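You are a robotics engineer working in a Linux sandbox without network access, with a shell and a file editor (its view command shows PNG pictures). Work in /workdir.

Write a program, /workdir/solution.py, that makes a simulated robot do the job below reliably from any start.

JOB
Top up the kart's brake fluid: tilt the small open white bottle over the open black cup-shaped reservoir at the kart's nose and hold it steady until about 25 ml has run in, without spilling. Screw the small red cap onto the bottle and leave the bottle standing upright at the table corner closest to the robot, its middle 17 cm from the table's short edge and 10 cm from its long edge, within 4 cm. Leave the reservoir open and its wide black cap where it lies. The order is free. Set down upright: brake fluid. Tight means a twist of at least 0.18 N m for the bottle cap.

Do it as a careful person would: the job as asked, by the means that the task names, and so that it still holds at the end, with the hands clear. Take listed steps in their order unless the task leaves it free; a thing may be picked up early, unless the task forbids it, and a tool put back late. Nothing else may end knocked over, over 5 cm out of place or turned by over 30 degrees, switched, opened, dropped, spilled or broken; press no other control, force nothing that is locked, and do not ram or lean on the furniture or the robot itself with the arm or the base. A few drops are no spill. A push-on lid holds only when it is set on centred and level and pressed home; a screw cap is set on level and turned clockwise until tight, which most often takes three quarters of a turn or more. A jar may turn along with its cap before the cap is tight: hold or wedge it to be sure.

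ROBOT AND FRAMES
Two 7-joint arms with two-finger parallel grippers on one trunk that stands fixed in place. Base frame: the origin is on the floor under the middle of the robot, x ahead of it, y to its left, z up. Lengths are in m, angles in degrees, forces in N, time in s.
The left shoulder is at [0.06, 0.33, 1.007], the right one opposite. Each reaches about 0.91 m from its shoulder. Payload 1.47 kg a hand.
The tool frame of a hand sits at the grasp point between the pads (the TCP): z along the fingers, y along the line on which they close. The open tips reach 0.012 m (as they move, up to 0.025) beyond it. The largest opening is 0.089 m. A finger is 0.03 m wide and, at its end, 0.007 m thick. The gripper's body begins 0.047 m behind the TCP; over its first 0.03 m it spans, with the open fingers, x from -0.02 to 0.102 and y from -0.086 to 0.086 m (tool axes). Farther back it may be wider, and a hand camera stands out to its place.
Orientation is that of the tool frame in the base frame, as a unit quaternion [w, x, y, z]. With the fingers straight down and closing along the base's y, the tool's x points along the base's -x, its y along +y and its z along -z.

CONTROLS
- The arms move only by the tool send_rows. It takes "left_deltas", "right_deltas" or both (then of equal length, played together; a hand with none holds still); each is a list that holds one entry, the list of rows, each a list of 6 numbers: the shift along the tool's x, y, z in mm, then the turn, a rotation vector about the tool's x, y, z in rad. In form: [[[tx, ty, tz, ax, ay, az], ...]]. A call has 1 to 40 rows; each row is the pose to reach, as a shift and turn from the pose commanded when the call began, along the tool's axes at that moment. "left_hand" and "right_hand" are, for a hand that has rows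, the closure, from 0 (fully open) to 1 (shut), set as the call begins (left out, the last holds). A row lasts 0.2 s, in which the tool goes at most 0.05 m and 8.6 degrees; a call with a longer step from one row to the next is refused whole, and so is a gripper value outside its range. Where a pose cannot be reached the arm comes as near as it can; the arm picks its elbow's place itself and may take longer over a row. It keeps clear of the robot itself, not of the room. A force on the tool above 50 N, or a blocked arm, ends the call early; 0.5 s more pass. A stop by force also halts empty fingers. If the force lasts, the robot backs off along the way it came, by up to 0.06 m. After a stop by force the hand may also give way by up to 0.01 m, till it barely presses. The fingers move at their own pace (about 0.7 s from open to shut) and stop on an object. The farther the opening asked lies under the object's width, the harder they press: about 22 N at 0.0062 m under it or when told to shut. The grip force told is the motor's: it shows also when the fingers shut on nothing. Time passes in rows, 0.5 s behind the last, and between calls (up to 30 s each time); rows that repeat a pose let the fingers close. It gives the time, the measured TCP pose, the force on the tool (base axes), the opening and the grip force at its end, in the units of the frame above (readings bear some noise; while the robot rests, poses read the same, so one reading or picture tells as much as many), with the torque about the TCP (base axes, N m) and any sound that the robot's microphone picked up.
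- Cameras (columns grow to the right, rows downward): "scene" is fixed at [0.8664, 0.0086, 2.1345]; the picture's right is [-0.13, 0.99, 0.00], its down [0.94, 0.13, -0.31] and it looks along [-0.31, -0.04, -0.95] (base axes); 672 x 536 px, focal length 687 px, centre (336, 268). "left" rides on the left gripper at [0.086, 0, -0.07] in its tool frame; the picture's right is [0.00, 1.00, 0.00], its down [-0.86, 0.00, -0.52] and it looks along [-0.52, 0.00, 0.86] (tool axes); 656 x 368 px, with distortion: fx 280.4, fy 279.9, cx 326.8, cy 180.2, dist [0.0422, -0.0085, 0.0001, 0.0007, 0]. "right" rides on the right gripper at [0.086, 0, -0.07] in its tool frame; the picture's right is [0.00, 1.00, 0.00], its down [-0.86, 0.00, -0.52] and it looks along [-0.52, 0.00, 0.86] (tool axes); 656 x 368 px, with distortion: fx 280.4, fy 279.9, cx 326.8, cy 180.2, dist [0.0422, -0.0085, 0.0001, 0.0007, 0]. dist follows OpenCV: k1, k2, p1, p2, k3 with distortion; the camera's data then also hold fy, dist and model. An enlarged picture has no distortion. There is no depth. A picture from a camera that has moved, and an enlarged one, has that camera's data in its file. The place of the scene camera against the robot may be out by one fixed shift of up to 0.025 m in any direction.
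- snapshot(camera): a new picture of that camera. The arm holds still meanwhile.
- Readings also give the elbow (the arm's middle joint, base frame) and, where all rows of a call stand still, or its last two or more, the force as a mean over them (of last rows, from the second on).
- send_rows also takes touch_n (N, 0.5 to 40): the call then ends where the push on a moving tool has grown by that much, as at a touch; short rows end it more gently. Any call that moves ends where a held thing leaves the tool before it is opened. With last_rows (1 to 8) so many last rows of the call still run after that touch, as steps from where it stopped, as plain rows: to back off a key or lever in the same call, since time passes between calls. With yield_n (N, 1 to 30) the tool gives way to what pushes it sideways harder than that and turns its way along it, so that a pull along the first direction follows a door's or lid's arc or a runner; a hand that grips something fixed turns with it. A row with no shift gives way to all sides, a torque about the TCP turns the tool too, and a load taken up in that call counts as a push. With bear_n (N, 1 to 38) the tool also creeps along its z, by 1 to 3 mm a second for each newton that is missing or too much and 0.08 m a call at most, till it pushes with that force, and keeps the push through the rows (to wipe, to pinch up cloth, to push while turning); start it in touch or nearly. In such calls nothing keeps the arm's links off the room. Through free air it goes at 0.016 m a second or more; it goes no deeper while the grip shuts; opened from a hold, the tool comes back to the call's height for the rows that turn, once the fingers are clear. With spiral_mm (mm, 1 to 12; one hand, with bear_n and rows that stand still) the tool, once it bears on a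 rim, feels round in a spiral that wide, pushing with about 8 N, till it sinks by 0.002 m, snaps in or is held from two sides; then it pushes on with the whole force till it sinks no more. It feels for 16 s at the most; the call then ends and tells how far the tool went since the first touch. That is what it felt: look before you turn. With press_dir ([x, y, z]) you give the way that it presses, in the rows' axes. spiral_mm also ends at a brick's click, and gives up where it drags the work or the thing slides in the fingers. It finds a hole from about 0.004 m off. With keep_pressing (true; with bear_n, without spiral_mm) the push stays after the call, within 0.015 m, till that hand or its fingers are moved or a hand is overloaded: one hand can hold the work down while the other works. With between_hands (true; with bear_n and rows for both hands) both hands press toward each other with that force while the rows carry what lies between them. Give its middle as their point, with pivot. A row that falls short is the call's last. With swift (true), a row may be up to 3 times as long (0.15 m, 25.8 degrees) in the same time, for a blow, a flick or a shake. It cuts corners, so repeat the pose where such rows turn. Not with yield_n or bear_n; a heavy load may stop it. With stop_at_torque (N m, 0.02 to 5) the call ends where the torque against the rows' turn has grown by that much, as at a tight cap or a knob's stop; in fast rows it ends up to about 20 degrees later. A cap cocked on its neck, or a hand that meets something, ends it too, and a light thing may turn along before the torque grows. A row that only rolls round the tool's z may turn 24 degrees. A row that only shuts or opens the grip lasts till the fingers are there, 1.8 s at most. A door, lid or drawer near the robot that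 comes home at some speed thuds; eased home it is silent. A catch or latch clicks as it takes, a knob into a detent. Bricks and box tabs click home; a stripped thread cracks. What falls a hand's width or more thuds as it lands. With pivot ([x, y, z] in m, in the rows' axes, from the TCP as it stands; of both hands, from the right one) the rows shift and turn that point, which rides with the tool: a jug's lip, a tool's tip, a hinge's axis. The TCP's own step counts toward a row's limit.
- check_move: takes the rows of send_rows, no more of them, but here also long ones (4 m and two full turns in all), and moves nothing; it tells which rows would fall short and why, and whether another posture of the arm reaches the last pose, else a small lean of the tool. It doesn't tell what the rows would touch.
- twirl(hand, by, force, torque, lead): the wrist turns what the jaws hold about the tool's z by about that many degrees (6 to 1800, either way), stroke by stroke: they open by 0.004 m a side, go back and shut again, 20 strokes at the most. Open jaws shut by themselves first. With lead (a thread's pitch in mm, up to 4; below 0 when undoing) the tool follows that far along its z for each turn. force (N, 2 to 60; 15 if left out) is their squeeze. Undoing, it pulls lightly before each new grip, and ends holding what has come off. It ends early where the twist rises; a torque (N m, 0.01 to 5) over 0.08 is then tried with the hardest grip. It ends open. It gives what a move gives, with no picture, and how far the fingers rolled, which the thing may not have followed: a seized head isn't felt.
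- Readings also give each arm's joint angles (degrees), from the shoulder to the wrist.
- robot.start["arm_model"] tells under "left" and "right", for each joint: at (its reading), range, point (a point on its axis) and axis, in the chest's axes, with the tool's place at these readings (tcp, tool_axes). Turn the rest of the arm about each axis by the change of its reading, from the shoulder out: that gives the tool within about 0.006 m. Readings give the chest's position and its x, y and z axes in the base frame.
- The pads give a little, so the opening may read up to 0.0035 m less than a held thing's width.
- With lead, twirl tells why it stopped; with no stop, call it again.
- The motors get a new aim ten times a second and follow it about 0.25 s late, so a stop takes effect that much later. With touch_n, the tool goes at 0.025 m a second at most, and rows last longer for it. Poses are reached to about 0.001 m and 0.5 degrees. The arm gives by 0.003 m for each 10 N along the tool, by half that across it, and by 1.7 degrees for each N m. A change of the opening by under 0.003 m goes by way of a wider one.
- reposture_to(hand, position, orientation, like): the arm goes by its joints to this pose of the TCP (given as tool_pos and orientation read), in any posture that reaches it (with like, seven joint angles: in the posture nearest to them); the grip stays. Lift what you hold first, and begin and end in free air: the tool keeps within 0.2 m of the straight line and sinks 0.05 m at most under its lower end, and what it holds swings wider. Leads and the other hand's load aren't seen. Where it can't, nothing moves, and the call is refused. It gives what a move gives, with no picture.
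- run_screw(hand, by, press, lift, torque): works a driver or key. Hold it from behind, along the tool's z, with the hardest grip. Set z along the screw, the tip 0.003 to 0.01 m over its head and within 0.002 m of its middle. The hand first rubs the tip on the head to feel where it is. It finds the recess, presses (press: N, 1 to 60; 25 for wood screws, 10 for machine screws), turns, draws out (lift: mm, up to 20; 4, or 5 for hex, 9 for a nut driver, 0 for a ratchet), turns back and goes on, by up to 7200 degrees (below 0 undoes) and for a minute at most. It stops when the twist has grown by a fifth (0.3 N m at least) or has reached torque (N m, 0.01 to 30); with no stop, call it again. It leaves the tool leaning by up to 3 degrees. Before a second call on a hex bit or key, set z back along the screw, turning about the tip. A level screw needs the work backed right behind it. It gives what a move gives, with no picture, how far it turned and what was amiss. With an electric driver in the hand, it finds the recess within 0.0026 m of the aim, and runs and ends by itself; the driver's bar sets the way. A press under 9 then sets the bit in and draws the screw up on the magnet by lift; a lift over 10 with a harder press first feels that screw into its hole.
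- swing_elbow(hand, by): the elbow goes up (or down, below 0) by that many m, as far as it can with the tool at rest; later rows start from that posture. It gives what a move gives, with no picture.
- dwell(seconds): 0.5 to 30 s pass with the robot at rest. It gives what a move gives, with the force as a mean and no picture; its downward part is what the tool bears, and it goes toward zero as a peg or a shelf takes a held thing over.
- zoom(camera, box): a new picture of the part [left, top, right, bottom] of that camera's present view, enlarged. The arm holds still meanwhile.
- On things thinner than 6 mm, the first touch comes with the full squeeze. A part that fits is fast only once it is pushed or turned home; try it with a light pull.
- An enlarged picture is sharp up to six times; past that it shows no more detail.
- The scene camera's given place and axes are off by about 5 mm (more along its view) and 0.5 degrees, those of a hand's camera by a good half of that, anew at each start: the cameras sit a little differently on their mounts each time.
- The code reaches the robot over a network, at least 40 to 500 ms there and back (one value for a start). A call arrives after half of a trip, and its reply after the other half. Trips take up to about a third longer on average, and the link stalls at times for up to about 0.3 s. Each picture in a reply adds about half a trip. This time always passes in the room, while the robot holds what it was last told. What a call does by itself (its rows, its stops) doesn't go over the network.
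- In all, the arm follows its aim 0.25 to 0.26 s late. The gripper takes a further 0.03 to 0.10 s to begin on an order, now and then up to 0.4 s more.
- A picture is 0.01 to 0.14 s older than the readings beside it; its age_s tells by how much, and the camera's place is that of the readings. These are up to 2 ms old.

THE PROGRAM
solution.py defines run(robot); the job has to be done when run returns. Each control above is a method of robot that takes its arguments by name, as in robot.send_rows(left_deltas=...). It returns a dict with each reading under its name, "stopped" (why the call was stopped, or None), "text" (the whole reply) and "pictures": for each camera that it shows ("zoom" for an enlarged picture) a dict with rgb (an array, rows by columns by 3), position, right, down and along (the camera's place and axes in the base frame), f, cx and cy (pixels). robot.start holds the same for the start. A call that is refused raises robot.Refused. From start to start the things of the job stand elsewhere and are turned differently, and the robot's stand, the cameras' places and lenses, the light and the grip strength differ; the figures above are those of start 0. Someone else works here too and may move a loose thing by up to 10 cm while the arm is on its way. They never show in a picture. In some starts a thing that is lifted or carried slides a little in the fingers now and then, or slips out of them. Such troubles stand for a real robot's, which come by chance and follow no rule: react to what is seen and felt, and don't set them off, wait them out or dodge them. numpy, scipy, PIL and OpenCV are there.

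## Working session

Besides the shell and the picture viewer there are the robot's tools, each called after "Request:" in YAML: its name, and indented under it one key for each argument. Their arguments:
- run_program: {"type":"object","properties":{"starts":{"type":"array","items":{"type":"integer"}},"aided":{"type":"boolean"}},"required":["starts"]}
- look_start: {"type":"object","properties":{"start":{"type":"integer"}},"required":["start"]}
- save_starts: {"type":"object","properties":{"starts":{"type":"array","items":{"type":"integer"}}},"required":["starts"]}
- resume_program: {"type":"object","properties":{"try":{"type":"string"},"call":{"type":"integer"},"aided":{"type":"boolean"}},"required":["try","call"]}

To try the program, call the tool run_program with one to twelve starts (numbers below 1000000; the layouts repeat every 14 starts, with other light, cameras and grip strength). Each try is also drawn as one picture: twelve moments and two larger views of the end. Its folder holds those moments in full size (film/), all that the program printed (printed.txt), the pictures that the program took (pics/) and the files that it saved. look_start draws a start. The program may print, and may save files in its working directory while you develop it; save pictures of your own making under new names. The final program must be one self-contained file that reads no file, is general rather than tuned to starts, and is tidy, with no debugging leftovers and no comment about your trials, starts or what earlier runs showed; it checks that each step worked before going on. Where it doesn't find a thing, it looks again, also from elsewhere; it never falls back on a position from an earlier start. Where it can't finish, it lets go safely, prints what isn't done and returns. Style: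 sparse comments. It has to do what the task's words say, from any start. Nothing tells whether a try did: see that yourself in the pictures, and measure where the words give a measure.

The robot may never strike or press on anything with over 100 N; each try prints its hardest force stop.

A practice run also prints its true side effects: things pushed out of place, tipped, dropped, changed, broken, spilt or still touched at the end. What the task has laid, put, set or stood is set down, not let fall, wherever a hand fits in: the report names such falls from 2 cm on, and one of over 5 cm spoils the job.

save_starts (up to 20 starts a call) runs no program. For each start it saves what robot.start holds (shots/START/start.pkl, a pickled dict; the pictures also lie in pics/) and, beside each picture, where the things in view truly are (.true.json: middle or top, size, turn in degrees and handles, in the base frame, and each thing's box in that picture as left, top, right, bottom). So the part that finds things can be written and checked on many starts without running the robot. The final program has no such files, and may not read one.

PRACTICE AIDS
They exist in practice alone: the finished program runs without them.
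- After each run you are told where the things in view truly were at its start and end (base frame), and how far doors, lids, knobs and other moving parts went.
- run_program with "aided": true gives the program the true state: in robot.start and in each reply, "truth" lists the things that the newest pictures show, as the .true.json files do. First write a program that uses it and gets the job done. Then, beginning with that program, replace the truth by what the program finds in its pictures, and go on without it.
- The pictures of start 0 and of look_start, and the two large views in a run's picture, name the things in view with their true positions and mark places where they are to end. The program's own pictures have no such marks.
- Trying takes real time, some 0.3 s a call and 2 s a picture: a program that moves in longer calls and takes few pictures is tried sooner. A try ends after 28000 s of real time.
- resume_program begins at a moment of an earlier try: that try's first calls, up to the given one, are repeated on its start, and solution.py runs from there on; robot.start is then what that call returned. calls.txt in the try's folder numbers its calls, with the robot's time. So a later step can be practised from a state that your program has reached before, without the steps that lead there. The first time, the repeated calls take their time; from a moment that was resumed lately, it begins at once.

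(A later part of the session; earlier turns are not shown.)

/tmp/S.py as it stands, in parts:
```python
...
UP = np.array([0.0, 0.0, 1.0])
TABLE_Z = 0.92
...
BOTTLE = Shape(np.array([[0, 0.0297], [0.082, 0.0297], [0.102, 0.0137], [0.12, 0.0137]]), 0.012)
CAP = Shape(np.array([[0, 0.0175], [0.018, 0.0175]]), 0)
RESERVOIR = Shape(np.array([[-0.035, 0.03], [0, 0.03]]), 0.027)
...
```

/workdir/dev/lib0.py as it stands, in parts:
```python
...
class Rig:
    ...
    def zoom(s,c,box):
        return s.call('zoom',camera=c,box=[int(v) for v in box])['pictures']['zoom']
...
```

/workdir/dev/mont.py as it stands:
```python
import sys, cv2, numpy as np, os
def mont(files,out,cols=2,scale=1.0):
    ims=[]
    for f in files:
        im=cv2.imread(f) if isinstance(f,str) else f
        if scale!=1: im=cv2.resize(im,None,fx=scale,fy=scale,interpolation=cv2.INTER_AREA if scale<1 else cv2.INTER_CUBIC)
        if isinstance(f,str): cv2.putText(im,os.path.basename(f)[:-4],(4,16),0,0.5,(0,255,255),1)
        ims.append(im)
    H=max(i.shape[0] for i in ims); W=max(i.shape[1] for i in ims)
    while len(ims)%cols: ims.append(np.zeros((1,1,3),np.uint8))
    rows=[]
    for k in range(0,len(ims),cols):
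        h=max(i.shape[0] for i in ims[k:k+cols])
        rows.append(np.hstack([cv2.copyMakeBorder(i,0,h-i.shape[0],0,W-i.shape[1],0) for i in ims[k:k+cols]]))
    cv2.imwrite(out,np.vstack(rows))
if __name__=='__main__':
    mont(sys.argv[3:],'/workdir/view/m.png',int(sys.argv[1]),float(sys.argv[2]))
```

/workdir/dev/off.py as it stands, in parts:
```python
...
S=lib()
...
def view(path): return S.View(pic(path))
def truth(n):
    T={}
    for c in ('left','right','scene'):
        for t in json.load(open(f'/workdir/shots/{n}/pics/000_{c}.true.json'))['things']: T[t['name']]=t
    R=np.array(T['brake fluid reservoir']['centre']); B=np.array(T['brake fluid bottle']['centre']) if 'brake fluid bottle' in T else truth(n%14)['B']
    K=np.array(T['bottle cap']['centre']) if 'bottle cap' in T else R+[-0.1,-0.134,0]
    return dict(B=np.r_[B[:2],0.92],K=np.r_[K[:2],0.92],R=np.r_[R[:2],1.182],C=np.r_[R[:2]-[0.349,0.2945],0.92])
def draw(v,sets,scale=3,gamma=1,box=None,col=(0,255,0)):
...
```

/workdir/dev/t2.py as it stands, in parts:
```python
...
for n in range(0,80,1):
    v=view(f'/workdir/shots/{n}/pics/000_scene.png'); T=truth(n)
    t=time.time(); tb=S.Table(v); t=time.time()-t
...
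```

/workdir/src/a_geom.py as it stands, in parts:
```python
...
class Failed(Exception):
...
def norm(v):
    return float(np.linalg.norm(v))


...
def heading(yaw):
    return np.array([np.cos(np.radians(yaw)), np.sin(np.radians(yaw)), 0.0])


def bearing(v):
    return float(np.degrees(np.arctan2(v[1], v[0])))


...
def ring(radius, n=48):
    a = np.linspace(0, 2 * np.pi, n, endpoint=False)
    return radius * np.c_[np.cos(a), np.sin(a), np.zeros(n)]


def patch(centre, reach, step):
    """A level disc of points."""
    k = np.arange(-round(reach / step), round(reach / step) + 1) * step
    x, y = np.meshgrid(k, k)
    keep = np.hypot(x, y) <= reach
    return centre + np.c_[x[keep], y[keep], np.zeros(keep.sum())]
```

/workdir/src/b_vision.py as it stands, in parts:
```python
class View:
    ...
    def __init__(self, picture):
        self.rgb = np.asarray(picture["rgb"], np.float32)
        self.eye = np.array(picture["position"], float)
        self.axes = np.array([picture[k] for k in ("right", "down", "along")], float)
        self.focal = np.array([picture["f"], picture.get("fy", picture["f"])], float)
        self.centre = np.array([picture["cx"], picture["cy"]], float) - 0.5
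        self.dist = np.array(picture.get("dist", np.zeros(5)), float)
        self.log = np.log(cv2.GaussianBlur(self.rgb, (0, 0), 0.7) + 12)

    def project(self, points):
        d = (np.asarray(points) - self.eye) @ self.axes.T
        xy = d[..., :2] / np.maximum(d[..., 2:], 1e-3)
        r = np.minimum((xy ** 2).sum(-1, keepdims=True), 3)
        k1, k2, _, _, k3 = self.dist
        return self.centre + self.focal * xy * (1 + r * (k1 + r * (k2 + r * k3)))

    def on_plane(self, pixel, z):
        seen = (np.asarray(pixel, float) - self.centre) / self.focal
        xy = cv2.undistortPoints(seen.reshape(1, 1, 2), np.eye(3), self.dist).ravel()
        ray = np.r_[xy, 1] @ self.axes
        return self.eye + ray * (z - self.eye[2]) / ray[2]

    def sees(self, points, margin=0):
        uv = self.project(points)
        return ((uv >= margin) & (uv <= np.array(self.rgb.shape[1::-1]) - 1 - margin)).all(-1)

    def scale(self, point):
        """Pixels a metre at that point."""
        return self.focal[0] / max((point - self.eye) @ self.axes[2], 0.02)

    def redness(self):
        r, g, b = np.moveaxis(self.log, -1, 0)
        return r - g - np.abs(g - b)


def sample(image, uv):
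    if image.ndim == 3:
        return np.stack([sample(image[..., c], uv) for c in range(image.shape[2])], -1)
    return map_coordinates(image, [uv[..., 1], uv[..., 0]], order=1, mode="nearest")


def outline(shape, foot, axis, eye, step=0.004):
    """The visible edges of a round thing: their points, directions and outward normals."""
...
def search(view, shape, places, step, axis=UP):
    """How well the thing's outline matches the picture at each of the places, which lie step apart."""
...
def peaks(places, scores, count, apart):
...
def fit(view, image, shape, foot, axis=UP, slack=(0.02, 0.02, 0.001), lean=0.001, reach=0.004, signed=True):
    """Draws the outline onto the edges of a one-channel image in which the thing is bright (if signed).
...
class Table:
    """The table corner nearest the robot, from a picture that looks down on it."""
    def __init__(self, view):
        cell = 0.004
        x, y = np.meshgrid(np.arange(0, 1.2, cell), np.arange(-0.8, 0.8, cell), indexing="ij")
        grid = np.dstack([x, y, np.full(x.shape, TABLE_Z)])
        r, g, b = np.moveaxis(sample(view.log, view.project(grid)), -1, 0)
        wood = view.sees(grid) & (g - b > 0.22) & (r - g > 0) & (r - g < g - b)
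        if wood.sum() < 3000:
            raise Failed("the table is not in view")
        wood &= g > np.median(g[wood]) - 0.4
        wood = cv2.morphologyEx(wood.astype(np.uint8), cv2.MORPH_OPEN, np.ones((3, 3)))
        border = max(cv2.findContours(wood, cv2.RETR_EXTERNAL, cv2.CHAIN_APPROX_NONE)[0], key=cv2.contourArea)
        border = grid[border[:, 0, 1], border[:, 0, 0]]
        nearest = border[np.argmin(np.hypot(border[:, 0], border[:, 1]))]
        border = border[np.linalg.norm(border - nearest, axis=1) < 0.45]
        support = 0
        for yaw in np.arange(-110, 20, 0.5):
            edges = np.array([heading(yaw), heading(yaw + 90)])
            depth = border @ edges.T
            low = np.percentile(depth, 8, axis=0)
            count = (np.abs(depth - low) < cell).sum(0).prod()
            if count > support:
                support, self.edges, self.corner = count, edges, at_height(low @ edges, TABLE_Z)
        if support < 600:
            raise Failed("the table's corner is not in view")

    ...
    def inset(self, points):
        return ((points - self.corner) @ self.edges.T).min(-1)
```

```bash
cd /workdir; cat > dev/t3.py <<'E'
from off import *
ims=[]
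for n in (77,19,79):
    v=view(f'/workdir/shots/{n}/pics/000_scene.png')
    r,g,b=np.moveaxis(v.log,-1,0)
    wood=(g-b>0.22)&(r-g>0)&(r-g<g-b); w2=wood&(g>np.median(g[wood])-0.4)
    ims+= [v.rgb[:,:,::-1].astype(np.uint8), np.dstack([wood*100+w2*155]*3).astype(np.uint8)]
mont(ims,'/workdir/view/m.png',2,0.9)
for n in range(80):
    v=view(f'/workdir/shots/{n}/pics/000_scene.png'); T=truth(n)
    u=S.heading(-45); w=S.heading(45)
    def c(P): l=np.median(S.sample(v.log,v.project(P)),0); return np.array([l[1],l[0]-l[1],l[1]-l[2]]).round(2)
    tb=S.Table(v)
    P=S.patch(T['B'],0.04,0.003); s=S.search(v,S.BOTTLE,P,0.003); B=P[np.argmax(s)]; d=B-T['B']
    if n%4==1 or n==19: print(n,'wood',c(S.patch(T['C']+0.3*u+0.1*w,0.06,0.01)),'floor',c(S.patch(T['C']+0.3*u-0.1*w,0.06,0.01)),'bottle',c(B+S.ring(0.022)+S.UP*0.092),'mouth',c(B+S.ring(0.006)+S.UP*0.12),'cap',c(T['K']+d+S.ring(0.008)+S.UP*0.018),'res',c(T['R']+d+S.ring(0.02)))
E
cd dev; python3 t3.py
```

```text
1 wood [5.08 0.19 0.4 ] floor [4.8  0.08 0.13] bottle [5.1  0.09 0.15] mouth [3.62 0.21 0.15] cap [4.33 0.96 0.1 ] res [3.68 0.11 0.13]
5 wood [5.17 0.17 0.35] floor [4.62 0.09 0.12] bottle [5.19 0.08 0.15] mouth [3.68 0.2  0.11] cap [4.78 0.64 0.04] res [3.8  0.08 0.13]
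9 wood [5.23 0.19 0.38] floor [4.96 0.08 0.13] bottle [5.23 0.11 0.17] mouth [3.78 0.22 0.16] cap [4.43 1.   0.09] res [3.8  0.16 0.17]
13 wood [5.25 0.18 0.39] floor [4.96 0.08 0.14] bottle [5.3  0.09 0.19] mouth [3.77 0.18 0.19] cap [4.49 0.96 0.1 ] res [3.79 0.11 0.11]
17 wood [5.16 0.18 0.4 ] floor [4.91 0.08 0.13] bottle [5.22 0.07 0.15] mouth [3.69 0.19 0.2 ] cap [4.45 0.94 0.1 ] res [3.78 0.14 0.17]
19 wood [5.19 0.17 0.39] floor [5.59 0.   0.03] bottle [5.19 0.08 0.18] mouth [3.66 0.15 0.19] cap [4.82 0.6  0.08] res [3.63 0.06 0.08]
21 wood [5.08 0.18 0.37] floor [4.73 0.08 0.12] bottle [5.03 0.09 0.15] mouth [3.43 0.1  0.12] cap [4.57 0.75 0.07] res [5.46 0.02 0.03]
25 wood [5.25 0.18 0.35] floor [5.02 0.07 0.1 ] bottle [5.26 0.1  0.15] mouth [3.79 0.23 0.12] cap [4.57 0.87 0.04] res [3.93 0.16 0.11]
29 wood [5.18 0.2  0.43] floor [4.9  0.1  0.17] bottle [5.19 0.1  0.19] mouth [3.7  0.21 0.21] cap [4.45 0.96 0.13] res [3.72 0.15 0.17]
33 wood [5.19 0.18 0.42] floor [4.84 0.08 0.15] bottle [5.21 0.08 0.18] mouth [3.66 0.16 0.26] cap [4.6  0.8  0.11] res [3.78 0.15 0.16]
37 wood [5.15 0.14 0.37] floor [4.8  0.05 0.12] bottle [5.16 0.05 0.17] mouth [3.71 0.16 0.2 ] cap [4.47 0.85 0.07] res [3.76 0.12 0.14]
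41 wood [5.12 0.15 0.34] floor [4.79 0.04 0.09] bottle [5.11 0.06 0.12] mouth [3.62 0.14 0.15] cap [4.39 0.87 0.04] res [3.71 0.14 0.12]
45 wood [5.21 0.17 0.38] floor [4.93 0.07 0.12] bottle [5.24 0.07 0.16] mouth [3.74 0.23 0.18] cap [4.45 0.97 0.08] res [3.74 0.1  0.1 ]
49 wood [5.31 0.23 0.44] floor [5.07 0.12 0.17] bottle [5.31 0.13 0.2 ] mouth [3.83 0.32 0.26] cap [4.46 1.07 0.14] res [3.84 0.18 0.2 ]
53 wood [5.26 0.21 0.4 ] floor [4.96 0.1  0.16] bottle [5.23 0.12 0.19] mouth [3.76 0.21 0.16] cap [4.69 0.8  0.11] res [4.81 0.04 0.04]
57 wood [5.18 0.19 0.41] floor [4.92 0.09 0.17] bottle [5.21 0.1  0.2 ] mouth [3.68 0.2  0.18] cap [4.55 0.85 0.12] res [3.81 0.12 0.16]
61 wood [5.14 0.14 0.36] floor [4.63 0.05 0.14] bottle [5.16 0.04 0.15] mouth [3.63 0.16 0.11] cap [4.75 0.59 0.06] res [3.62 0.   0.07]
65 wood [5.11 0.16 0.37] floor [4.77 0.06 0.12] bottle [5.15 0.07 0.18] mouth [3.63 0.17 0.17] cap [4.35 0.95 0.07] res [3.67 0.11 0.12]
69 wood [5.19 0.18 0.41] floor [4.54 0.08 0.17] bottle [5.17 0.09 0.2 ] mouth [3.97 0.2  0.35] cap [4.51 0.9  0.13] res [3.63 0.05 0.11]
73 wood [5.19 0.14 0.34] floor [4.82 0.05 0.1 ] bottle [5.23 0.05 0.13] mouth [3.72 0.13 0.17] cap [4.54 0.86 0.04] res [3.79 0.09 0.1 ]
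77 wood [5.18 0.22 0.48] floor [4.89 0.11 0.22] bottle [5.2  0.11 0.24] mouth [3.68 0.26 0.29] cap [4.45 0.98 0.18] res [3.75 0.17 0.24]
```

View /workdir/view/m.png

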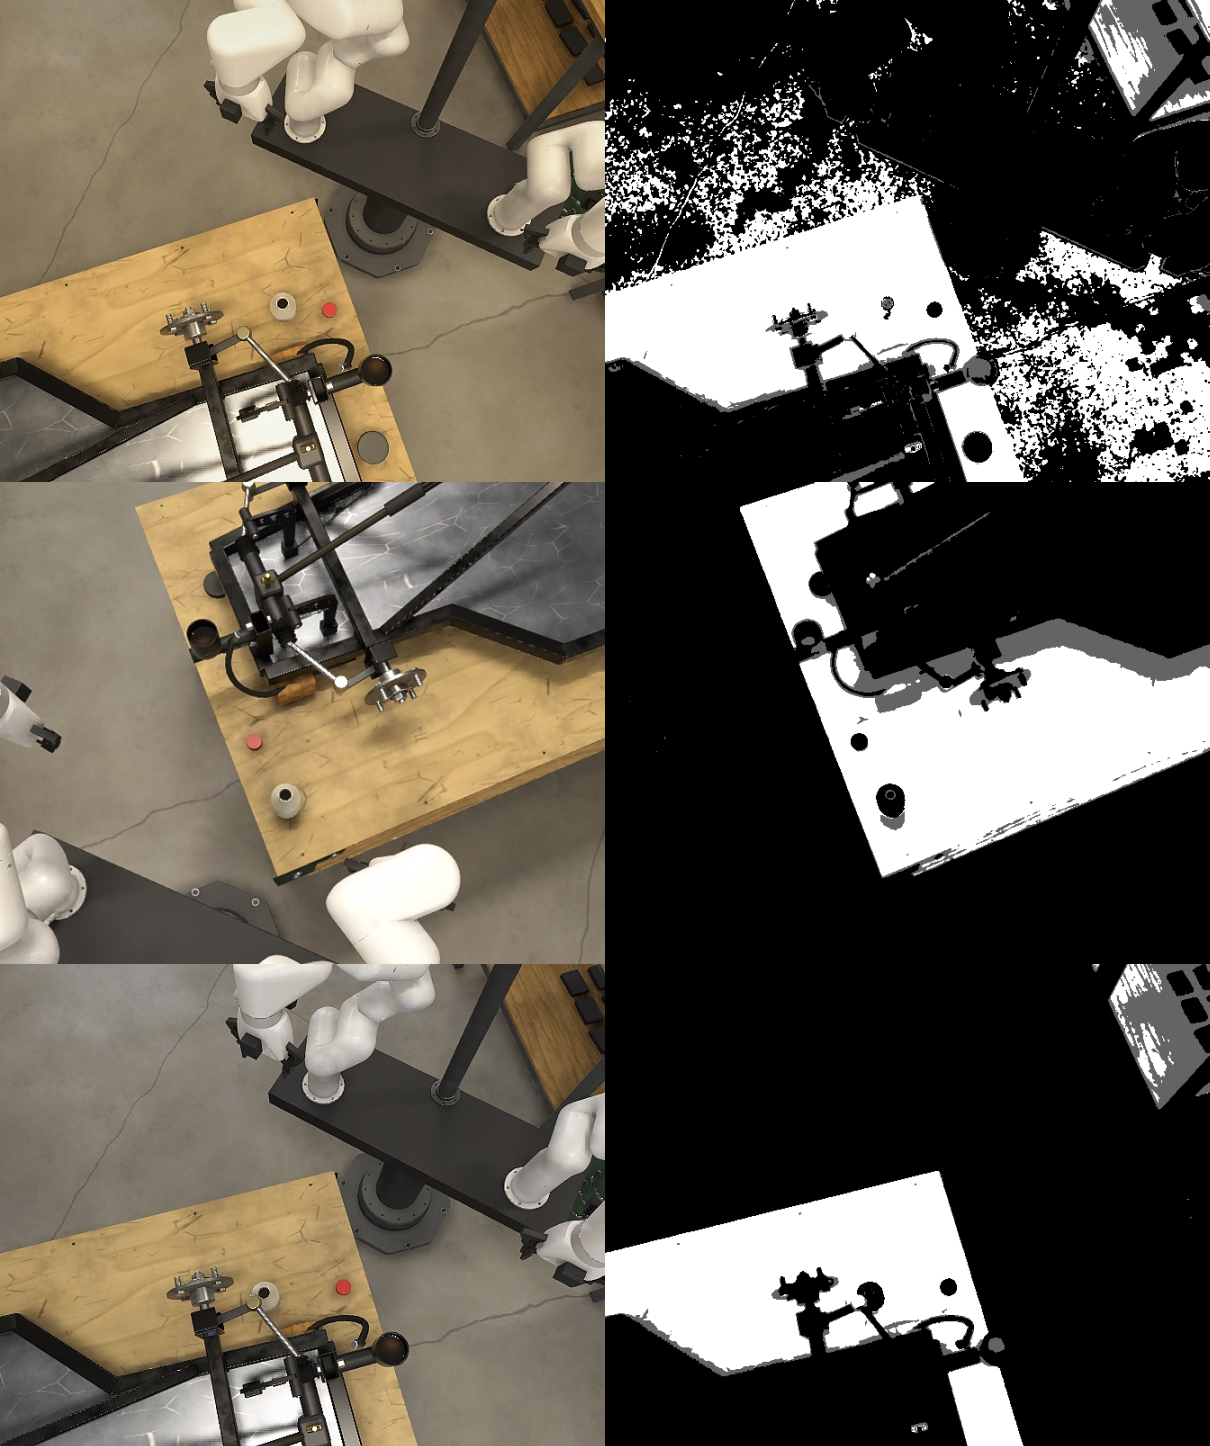

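```bash
cd /workdir; python3 - <<'E'
s=open('src/b_vision.py').read()
s=s.replace('''    def redness(self):
        r, g, b = np.moveaxis(self.log, -1, 0)
        return r - g - np.abs(g - b)
''','''    def wood(self):
        """Yellowness and brightness of the table top, which fills much of the picture."""
        yellow = np.percentile(self.yellow[self.green > np.percentile(self.green, 35)], 90)
        return yellow, np.median(self.green[np.abs(self.yellow - yellow) < 0.06])
''')
s=s.replace('''        self.log = np.log(cv2.GaussianBlur(self.rgb, (0, 0), 0.7) + 12)
''','''        self.log = np.log(cv2.GaussianBlur(self.rgb, (0, 0), 0.7) + 12)
        red, self.green, self.blue = cv2.split(self.log)
        self.yellow = self.green - self.blue
        self.red = red - self.green - np.abs(self.yellow)
''')
s=s.replace('''    if image.ndim == 3:
        return np.stack([sample(image[..., c], uv) for c in range(image.shape[2])], -1)
    return map_coordinates(image, [''','''    return map_coordinates(np.asarray(image, np.float32), [''')
a=s.index('        r, g, b = np.moveaxis(sample(view.log'); b=s.index('        wood = cv2.morph')
s=s[:a]+'''        yellow, green = view.wood()
        wood = (view.yellow > yellow - 0.14) & (view.green > green - 0.3) & (view.red < 0)
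        wood = view.sees(grid) & (sample(wood, view.project(grid)) > 0.5)
        if wood.sum() < 3000:
            raise Failed("the table is not in view")
'''+s[b:]
s+='''
def share(view, mask, places, skin):
    """For each place, the share of the skin's points that fall on the mask."""
    points = places[:, None] + skin
    return (sample(mask, view.project(points)) * view.sees(points)).mean(1)


def find_bottle(view, places, step):
    yellow, green = view.wood()
    pale = share(view, (view.yellow < yellow - 0.14) & (view.green > green - 0.7), places, ring(0.022, 12) + UP * 0.092)
    places, pale = places[pale > 0.4], pale[pale > 0.4]
    if not len(places):
        return None
    scores = search(view, BOTTLE, places, step) + 0.2 * pale
    if view.axes[2, 2] < -0.8:
        scores += 0.3 * share(view, view.green < green - 0.8, places, ring(0.006, 6) + UP * 0.12)
    best = places[np.argmax(scores)]
    found = fit(view, view.blue, BOTTLE, best)
    return found if found.quality > 0.4 else None


def find_cap(view, table, z=TABLE_Z):
    """The cap as a red spot of the right size over the table."""
    count, _, stats, centres = cv2.connectedComponentsWithStats((view.red > 0.2).astype(np.uint8))
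    fits = []
    for k in range(1, count):
        foot = view.on_plane(centres[k], z + 0.009) - UP * 0.009
        size = np.sqrt(stats[k, cv2.CC_STAT_AREA]) / view.scale(foot)
        if 0.018 < size < 0.045 and table.inset(foot) > -0.03 and norm(foot[:2] - table.corner[:2]) < 0.7:
            fits.append(fit(view, view.red, CAP, foot, reach=0.006))
    best = max(fits, key=lambda f: f.quality, default=None)
    return best if best and best.quality > 0.4 else None


def find_reservoir(view, places, step):
    """The places that look most like the black cup, the best first."""
    bright = np.percentile(view.green, 75)
    black = share(view, view.green < bright - 1.0, places, np.vstack([ring(0.025, 12), ring(0.02, 12)]))
    places, black = places[black > 0.15], black[black > 0.15]
    if not len(places):
        return []
    return list(peaks(places, search(view, RESERVOIR, places, step) + 0.2 * black, 3, 0.03))


def liquid_depth(view, rim, near=None):
    """How far under the rim the liquid meets the far wall, and how strong that edge is."""
    depths = np.arange(0.004, 0.05, 0.0001) if near is None else near + np.arange(-0.007, 0.002, 0.0001)
    away = bearing(rim - view.eye)
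    arc = np.array([heading(away + a) for a in np.linspace(-50, 50, 61)]) * RESERVOIR.bore
    wall = sample(view.green, view.project(rim + arc - UP * depths[:, None, None]))
    edge = np.abs(np.median(gaussian_filter1d(wall, 4, axis=0, order=1, mode="nearest"), axis=1)) * 10
    return depths[np.argmax(edge)], edge.max()

'''
open('src/b_vision.py','w').write(s)
E
cat > dev/t2.py <<'E'
from off import *
ims=[]
for n in range(0,80,1):
    v=view(f'/workdir/shots/{n}/pics/000_scene.png'); T=truth(n)
    t=time.time(); tb=S.Table(v)
    f=S.find_bottle(v,tb.places(0.92,0.003,0.01),0.003); k=S.find_cap(v,tb); r=S.find_reservoir(v,tb.places(S.RIM_Z,0.003,0.06),0.003); t=time.time()-t
    d=f.foot-T['B']; m=lambda x:(x*1000).round()[:2]
    e=[m(tb.corner-T['C']-d),m(k.foot-T['K']-d),m(r[0]-T['R']-d)]
    if n<6 or np.abs(e).max()>6 or f.quality<0.65 or k.quality<0.8: print(n,m(d),*e,round(f.quality,2),round(k.quality,2),round(t,2))
print('hand cameras')
for n in range(0,80):
  for c in ('left','right'):
    v=view(f'/workdir/shots/{n}/pics/000_{c}.png'); T=truth(n); tb=S.Table(view(f'/workdir/shots/{n}/pics/000_scene.png'))
    o=[]
    if v.sees(T['B']+S.UP*0.12,10) and v.sees(T['B'],10):
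        f=S.find_bottle(v,S.patch(T['B']+[0.05,0.02,0],0.12,0.003),0.003); o+=['B',None if f is None else (m(f.foot-T['B']),round(f.quality,2))]
    if v.sees(T['K'],10):
        f=S.find_cap(v,tb); o+=['K',None if f is None else (m(f.foot-T['K']),round(f.quality,2))]
    if o and n<40: print(n,c,*o)
E
cd dev; python3 t2.py; python3 - <<'E'
from off import *
for f in sorted(glob.glob('/workdir/runs/006_start0/pics/*zoom.png')):
    v=view(f)
    if '050' in f:
        r=S.find_reservoir(v,S.patch(np.array([0.63,0.226,1.182]),0.02,0.001),0.001)[0]
        F=S.fit(v,v.green,S.RESERVOIR,r,slack=(0.01,0.01,0.01),reach=0.0015,signed=False); print(r,F)
        cv2.imwrite('/workdir/view/m.png',draw(v,[S.outline(S.RESERVOIR,F.foot,S.UP,v.eye)[0]],2,0.5))
    d,e=S.liquid_depth(v,F.foot); print(f[-12:],round(d*1000,2),round(e,2))
E
```

```text
0 [-3. -2.] [ 2. -2.] [-0.  2.] [3. 3.] 0.77 1.0 2.66
1 [ 8. 25.] [5. 0.] [1. 2.] [1. 1.] 0.85 1.0 2.82
2 [-7. -9.] [ 1. -4.] [-0.  2.] [-0.  3.] 0.82 1.0 2.23
3 [-1.  7.] [-1.  4.] [1. 3.] [5. 3.] 0.79 1.0 1.78
4 [-4.  0.] [ 2. -2.] [0. 1.] [-1.  3.] 0.78 1.0 2.36
5 [ 5. -6.] [ 2. -2.] [2. 2.] [3. 2.] 0.85 1.0 1.72
6 [-6. 12.] [ 1. -7.] [1. 0.] [4. 1.] 0.83 1.0 2.22
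18 [13. -6.] [-1. -2.] [0. 4.] [0. 7.] 0.8 1.0 1.99
23 [-6.  7.] [-0. -2.] [-0.  3.] [1. 3.] 0.63 1.0 1.89
29 [-11. -14.] [-3. -1.] [-0.  3.] [5. 9.] 0.79 1.0 1.71
34 [1. 1.] [ 4. -8.] [ 2. -1.] [ 2. -1.] 0.76 1.0 1.9
36 [-5. -3.] [1. 3.] [2. 3.] [7. 5.] 0.79 1.0 1.68
37 [-2. -9.] [ 1. -5.] [-1.  1.] [-0.  3.] 0.6 1.0 1.74
46 [-12.  -9.] [-0. -3.] [1. 5.] [3. 8.] 0.75 1.0 1.75
47 [ 5. -7.] [ 2. -2.] [2. 3.] [3. 7.] 0.75 1.0 2.02
51 [-10. -23.] [-2. -2.] [-1.  2.] [-1.  7.] 0.75 1.0 1.78
52 [ -3. -14.] [2. 0.] [2. 4.] [3. 9.] 0.77 1.0 1.74
53 [-12.  -6.] [ 2. -7.] [1. 0.] [1. 5.] 0.84 1.0 1.75
79 [-6. -6.] [ 2. -2.] [1. 3.] [5. 0.] 0.55 1.0 1.84
hand cameras
0 left K (array([3., 1.]), 1.0)
0 right B (array([11.,  7.]), 0.56) K (array([10.,  9.]), 1.0)
1 left K (array([ 2., -0.]), 0.99)
1 right B None K (array([8., 3.]), 1.0)
2 left K (array([ 4., -1.]), 1.0)
2 right B None K (array([ 0., -2.]), 1.0)
3 left K (array([ 1., -6.]), 1.0)
3 right B (array([ 1., -5.]), 0.42) K (array([ 1., -7.]), 0.94)
4 left K (array([ 5., -1.]), 1.0)
4 right B (array([6., 0.]), 0.76) K (array([5., 2.]), 1.0)
5 left K (array([1., 1.]), 1.0)
5 right B (array([-1., -6.]), 0.54) K (array([ -5., -10.]), 0.72)
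6 left K (array([ 5., -3.]), 1.0)
6 right B None K (array([-2., -1.]), 1.0)
7 left B (array([  2., -12.]), 0.57) K (array([ 2., -9.]), 0.99)
7 right B None K (array([ 4., -4.]), 1.0)
8 left K (array([0., 2.]), 0.99)
8 right B None K (array([-2.,  4.]), 1.0)
9 left B (array([  4., -10.]), 0.59) K (array([ 6., -7.]), 1.0)
9 right B None K (array([ 1., -3.]), 1.0)
10 left K (array([ 5., -2.]), 1.0)
10 right B (array([1., 3.]), 0.67) K (array([0., 1.]), 0.69)
11 left B (array([2., 5.]), 0.75) K (array([5., 1.]), 0.73)
11 right B (array([-5.,  1.]), 0.54) K (array([-2., -1.]), 0.55)
12 left B (array([-3.,  5.]), 0.7) K (array([-1.,  1.]), 0.8)
12 right B (array([2., 5.]), 0.67) K None
13 left K (array([3., 0.]), 0.96)
13 right B None K (array([ 6., 11.]), 1.0)
14 left K (array([ 7., -6.]), 1.0)
14 right B (array([ 4., -1.]), 0.44) K (array([ 5., -1.]), 1.0)
15 left K (array([-2.,  1.]), 1.0)
15 right B None K (array([0., 1.]), 1.0)
16 left K (array([1., 0.]), 1.0)
16 right B None K (array([ 3., -5.]), 1.0)
17 left K (array([ 3., -2.]), 1.0)
17 right B None K (array([0., 3.]), 1.0)
18 left K (array([-1.,  4.]), 1.0)
18 right B (array([-5.,  1.]), 0.67) K (array([-4.,  1.]), 1.0)
19 left K (array([ 6., -2.]), 0.99)
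19 right B (array([5., 4.]), 0.67) K (array([4., 2.]), 0.72)
20 left K (array([3., 4.]), 0.98)
20 right B None K (array([2., 6.]), 1.0)
21 left B (array([-3., 12.]), 0.57) K (array([3., 6.]), 0.8)
21 right B None K (array([6., 1.]), 0.98)
22 left K (array([ 2., -1.]), 1.0)
22 right B None K (array([4., 9.]), 1.0)
23 left B (array([  8., -13.]), 0.57) K (array([ 5., -7.]), 1.0)
23 right B None K (array([-3., -5.]), 0.98)
24 left K (array([-3.,  0.]), 1.0)
24 right B (array([-1.,  5.]), 0.66) K (array([-2.,  3.]), 0.68)
25 left B (array([-2., -3.]), 0.76) K (array([ 0., -5.]), 1.0)
25 right B (array([ 4., -2.]), 0.59) K (array([ 2., -2.]), 0.69)
26 left K (array([ 2., -1.]), 1.0)
26 right B (array([1., 4.]), 0.43) K None
27 left K (array([ 3., -8.]), 1.0)
27 right B None K (array([-2., -0.]), 1.0)
28 left K (array([ 2., -4.]), 1.0)
28 right B None K (array([-1.,  1.]), 1.0)
29 left K (array([ 7., -6.]), 1.0)
29 right B None K (array([ 2., -2.]), 1.0)
30 left K (array([-1.,  3.]), 0.96)
30 right B None K (array([ 3., -0.]), 1.0)
31 left K (array([ 4., -3.]), 1.0)
31 right B None K (array([2., 3.]), 1.0)
32 left K (array([ 1., -0.]), 0.97)
32 right B (array([-1.,  3.]), 0.79) K (array([-1.,  5.]), 1.0)
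33 left K (array([ 4., -4.]), 1.0)
33 right B (array([1., 4.]), 0.63) K (array([-1.,  1.]), 0.72)
34 left K (array([1., 5.]), 0.86)
34 right B (array([3., 0.]), 0.44) K (array([ 5., -2.]), 0.97)
35 left B (array([-7.,  5.]), 0.63) K (array([-2.,  1.]), 0.95)
35 right B None K (array([5., 3.]), 1.0)
36 left K (array([-0., -3.]), 1.0)
36 right B None K (array([1., 5.]), 1.0)
37 left B (array([-1.,  5.]), 0.59) K (array([4., 1.]), 0.97)
37 right B None K (array([ 2., -2.]), 0.99)
38 left K (array([  6., -11.]), 1.0)
38 right B (array([3., 1.]), 0.73) K (array([ 2., -1.]), 0.72)
39 left B (array([-1., -1.]), 0.77) K (array([ 2., -3.]), 1.0)
39 right B (array([ 0., -0.]), 0.6) K (array([-1.,  2.]), 0.67)
[0.628 0.22  1.182] Fit(foot=array([0.6285, 0.2206, 1.1818]), axis=array([0., 0., 1.]), quality=0.9125033558492048)
050_zoom.png 27.0 0.81
053_zoom.png 26.9 0.83
056_zoom.png 27.0 0.81
059_zoom.png 26.9 0.82
063_zoom.png 26.9 0.81
067_zoom.png 27.0 0.86
071_zoom.png 26.9 0.85
075_zoom.png 26.9 0.89
079_zoom.png 27.0 0.86
083_zoom.png 27.5 0.83
086_zoom.png 23.4 0.8
089_zoom.png 22.0 0.77
092_zoom.png 14.4 0.8
099_zoom.png 14.5 0.78
```

View /workdir/view/m.png

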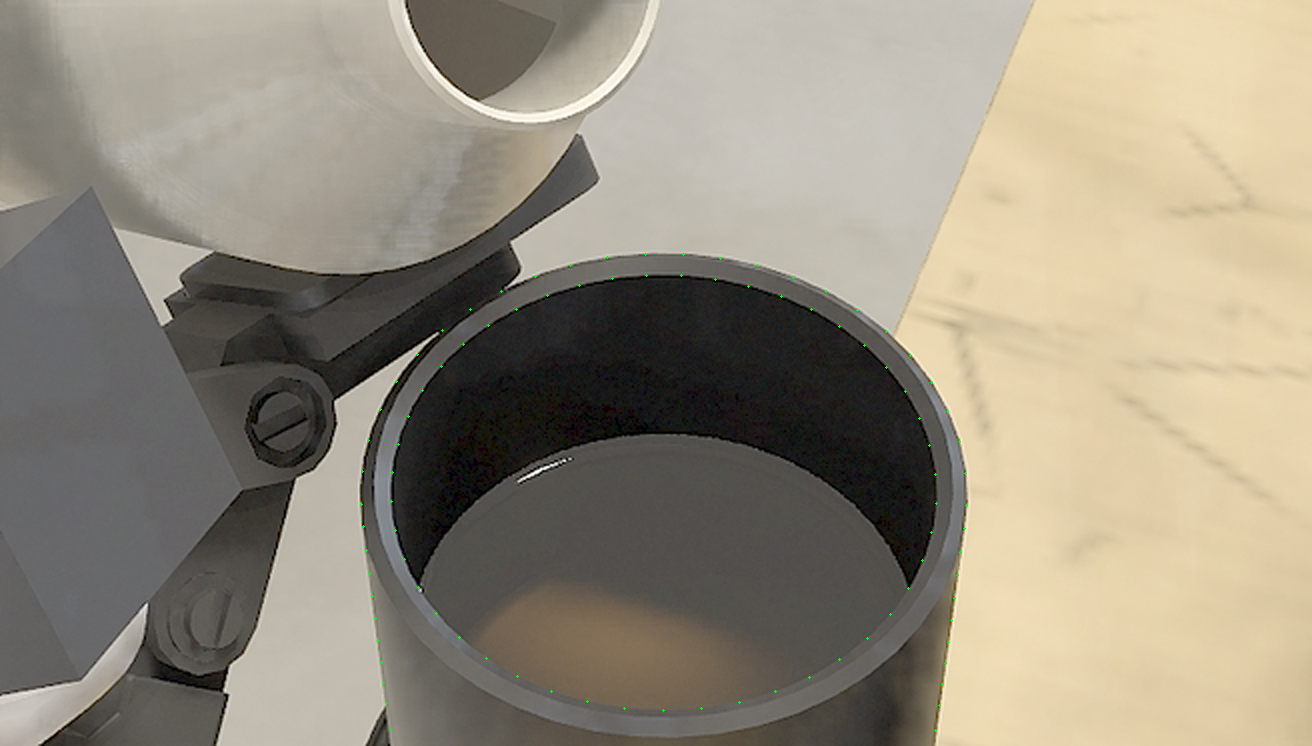

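```bash
cd /workdir/dev; cat > t4.py <<'E'
from off import *
ims=[]
for n in (1,2,6,7,8,9,13,15):
    v=view(f'/workdir/shots/{n}/pics/000_right.png'); T=truth(n)
    P=S.patch(T['B'],0.02,0.002); B=P[np.argmax(S.search(v,S.BOTTLE,P,0.002))]
    print(n,[round(S.fit(v,v.blue-k*v.yellow,S.BOTTLE,B).quality,2) for k in (0,1,2,3,5)])
    c=v.project(B+S.UP*0.06)
    ims.append(draw(v,[S.outline(S.BOTTLE,B,S.UP,v.eye)[0]],4,1,[c[0]-45,c[1]-45,c[0]+45,c[1]+45]))
for f,B in (('004_start0/pics/008_left',[0.556,-0.091,0.92]),('004_start0/pics/012_left',[0.556,-0.091,0.92]),('005_start0/pics/014_left',[0.556,-0.091,0.92]),('008_start0/pics/055_left',[0.471,-0.117,0.92])):
    v=view('/workdir/runs/'+f+'.png'); B=np.array(B)
    P=S.patch(B,0.02,0.002); B=P[np.argmax(S.search(v,S.BOTTLE,P,0.002))]
    for k in (0,2,3): print(f,k,S.fit(v,v.blue-k*v.yellow,S.BOTTLE,B,slack=(0.02,0.02,0.01),lean=0.1))
    F=S.fit(v,v.blue-2*v.yellow,S.BOTTLE,B,slack=(0.02,0.02,0.01),lean=0.1)
    c=v.project(B+S.UP*0.09)
    ims.append(draw(v,[S.outline(S.BOTTLE,F.foot,F.axis,v.eye)[0]],2,1,[c[0]-100,c[1]-100,c[0]+100,c[1]+150]))
mont(ims,'/workdir/view/m.png',4,1)
E
python3 t4.py
```

```text
1 [0.15, 0.31, 0.35, 0.36, 0.4]
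2 [0.3, 0.47, 0.49, 0.53, 0.58]
6 [0.38, 0.46, 0.51, 0.54, 0.59]
7 [0.21, 0.26, 0.34, 0.38, 0.43]
8 [0.23, 0.32, 0.36, 0.38, 0.45]
9 [0.3, 0.34, 0.36, 0.38, 0.41]
13 [0.28, 0.33, 0.36, 0.38, 0.42]
15 [0.26, 0.29, 0.32, 0.36, 0.43]
004_start0/pics/008_left 0 Fit(foot=array([ 0.5584, -0.0927,  0.9211]), axis=array([-0.036 ,  0.0174,  0.9992]), quality=0.6246400229846943)
004_start0/pics/008_left 2 Fit(foot=array([ 0.5579, -0.0924,  0.9212]), axis=array([-0.0338,  0.0156,  0.9993]), quality=0.6407128307833001)
004_start0/pics/008_left 3 Fit(foot=array([ 0.5577, -0.0923,  0.9212]), axis=array([-0.0296,  0.0138,  0.9995]), quality=0.6300190504764326)
004_start0/pics/012_left 0 Fit(foot=array([ 0.5607, -0.0937,  0.9177]), axis=array([-0.03  ,  0.0175,  0.9994]), quality=0.5931599709993033)
004_start0/pics/012_left 2 Fit(foot=array([ 0.5574, -0.0915,  0.9179]), axis=array([-0.0084,  0.0001,  1.    ]), quality=0.6289054707664858)
004_start0/pics/012_left 3 Fit(foot=array([ 0.5574, -0.0915,  0.918 ]), axis=array([-0.0091,  0.0004,  1.    ]), quality=0.6361717302660669)
005_start0/pics/014_left 0 Fit(foot=array([ 0.5583, -0.0916,  0.9174]), axis=array([-0.0041, -0.0016,  1.    ]), quality=0.68390178621174)
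005_start0/pics/014_left 2 Fit(foot=array([ 0.5584, -0.0917,  0.9175]), axis=array([-0.0046, -0.0012,  1.    ]), quality=0.8114251609442086)
005_start0/pics/014_left 3 Fit(foot=array([ 0.5585, -0.0917,  0.9175]), axis=array([-0.005 , -0.0012,  1.    ]), quality=0.8252202589114155)
008_start0/pics/055_left 0 Fit(foot=array([ 0.4737, -0.1177,  0.9174]), axis=array([-0.0042, -0.0013,  1.    ]), quality=0.7310617438244154)
008_start0/pics/055_left 2 Fit(foot=array([ 0.4737, -0.1177,  0.9174]), axis=array([-0.0049, -0.0009,  1.    ]), quality=0.7434810979068075)
008_start0/pics/055_left 3 Fit(foot=array([ 0.4737, -0.1177,  0.9175]), axis=array([-0.0051, -0.0008,  1.    ]), quality=0.7471724410812367)
```

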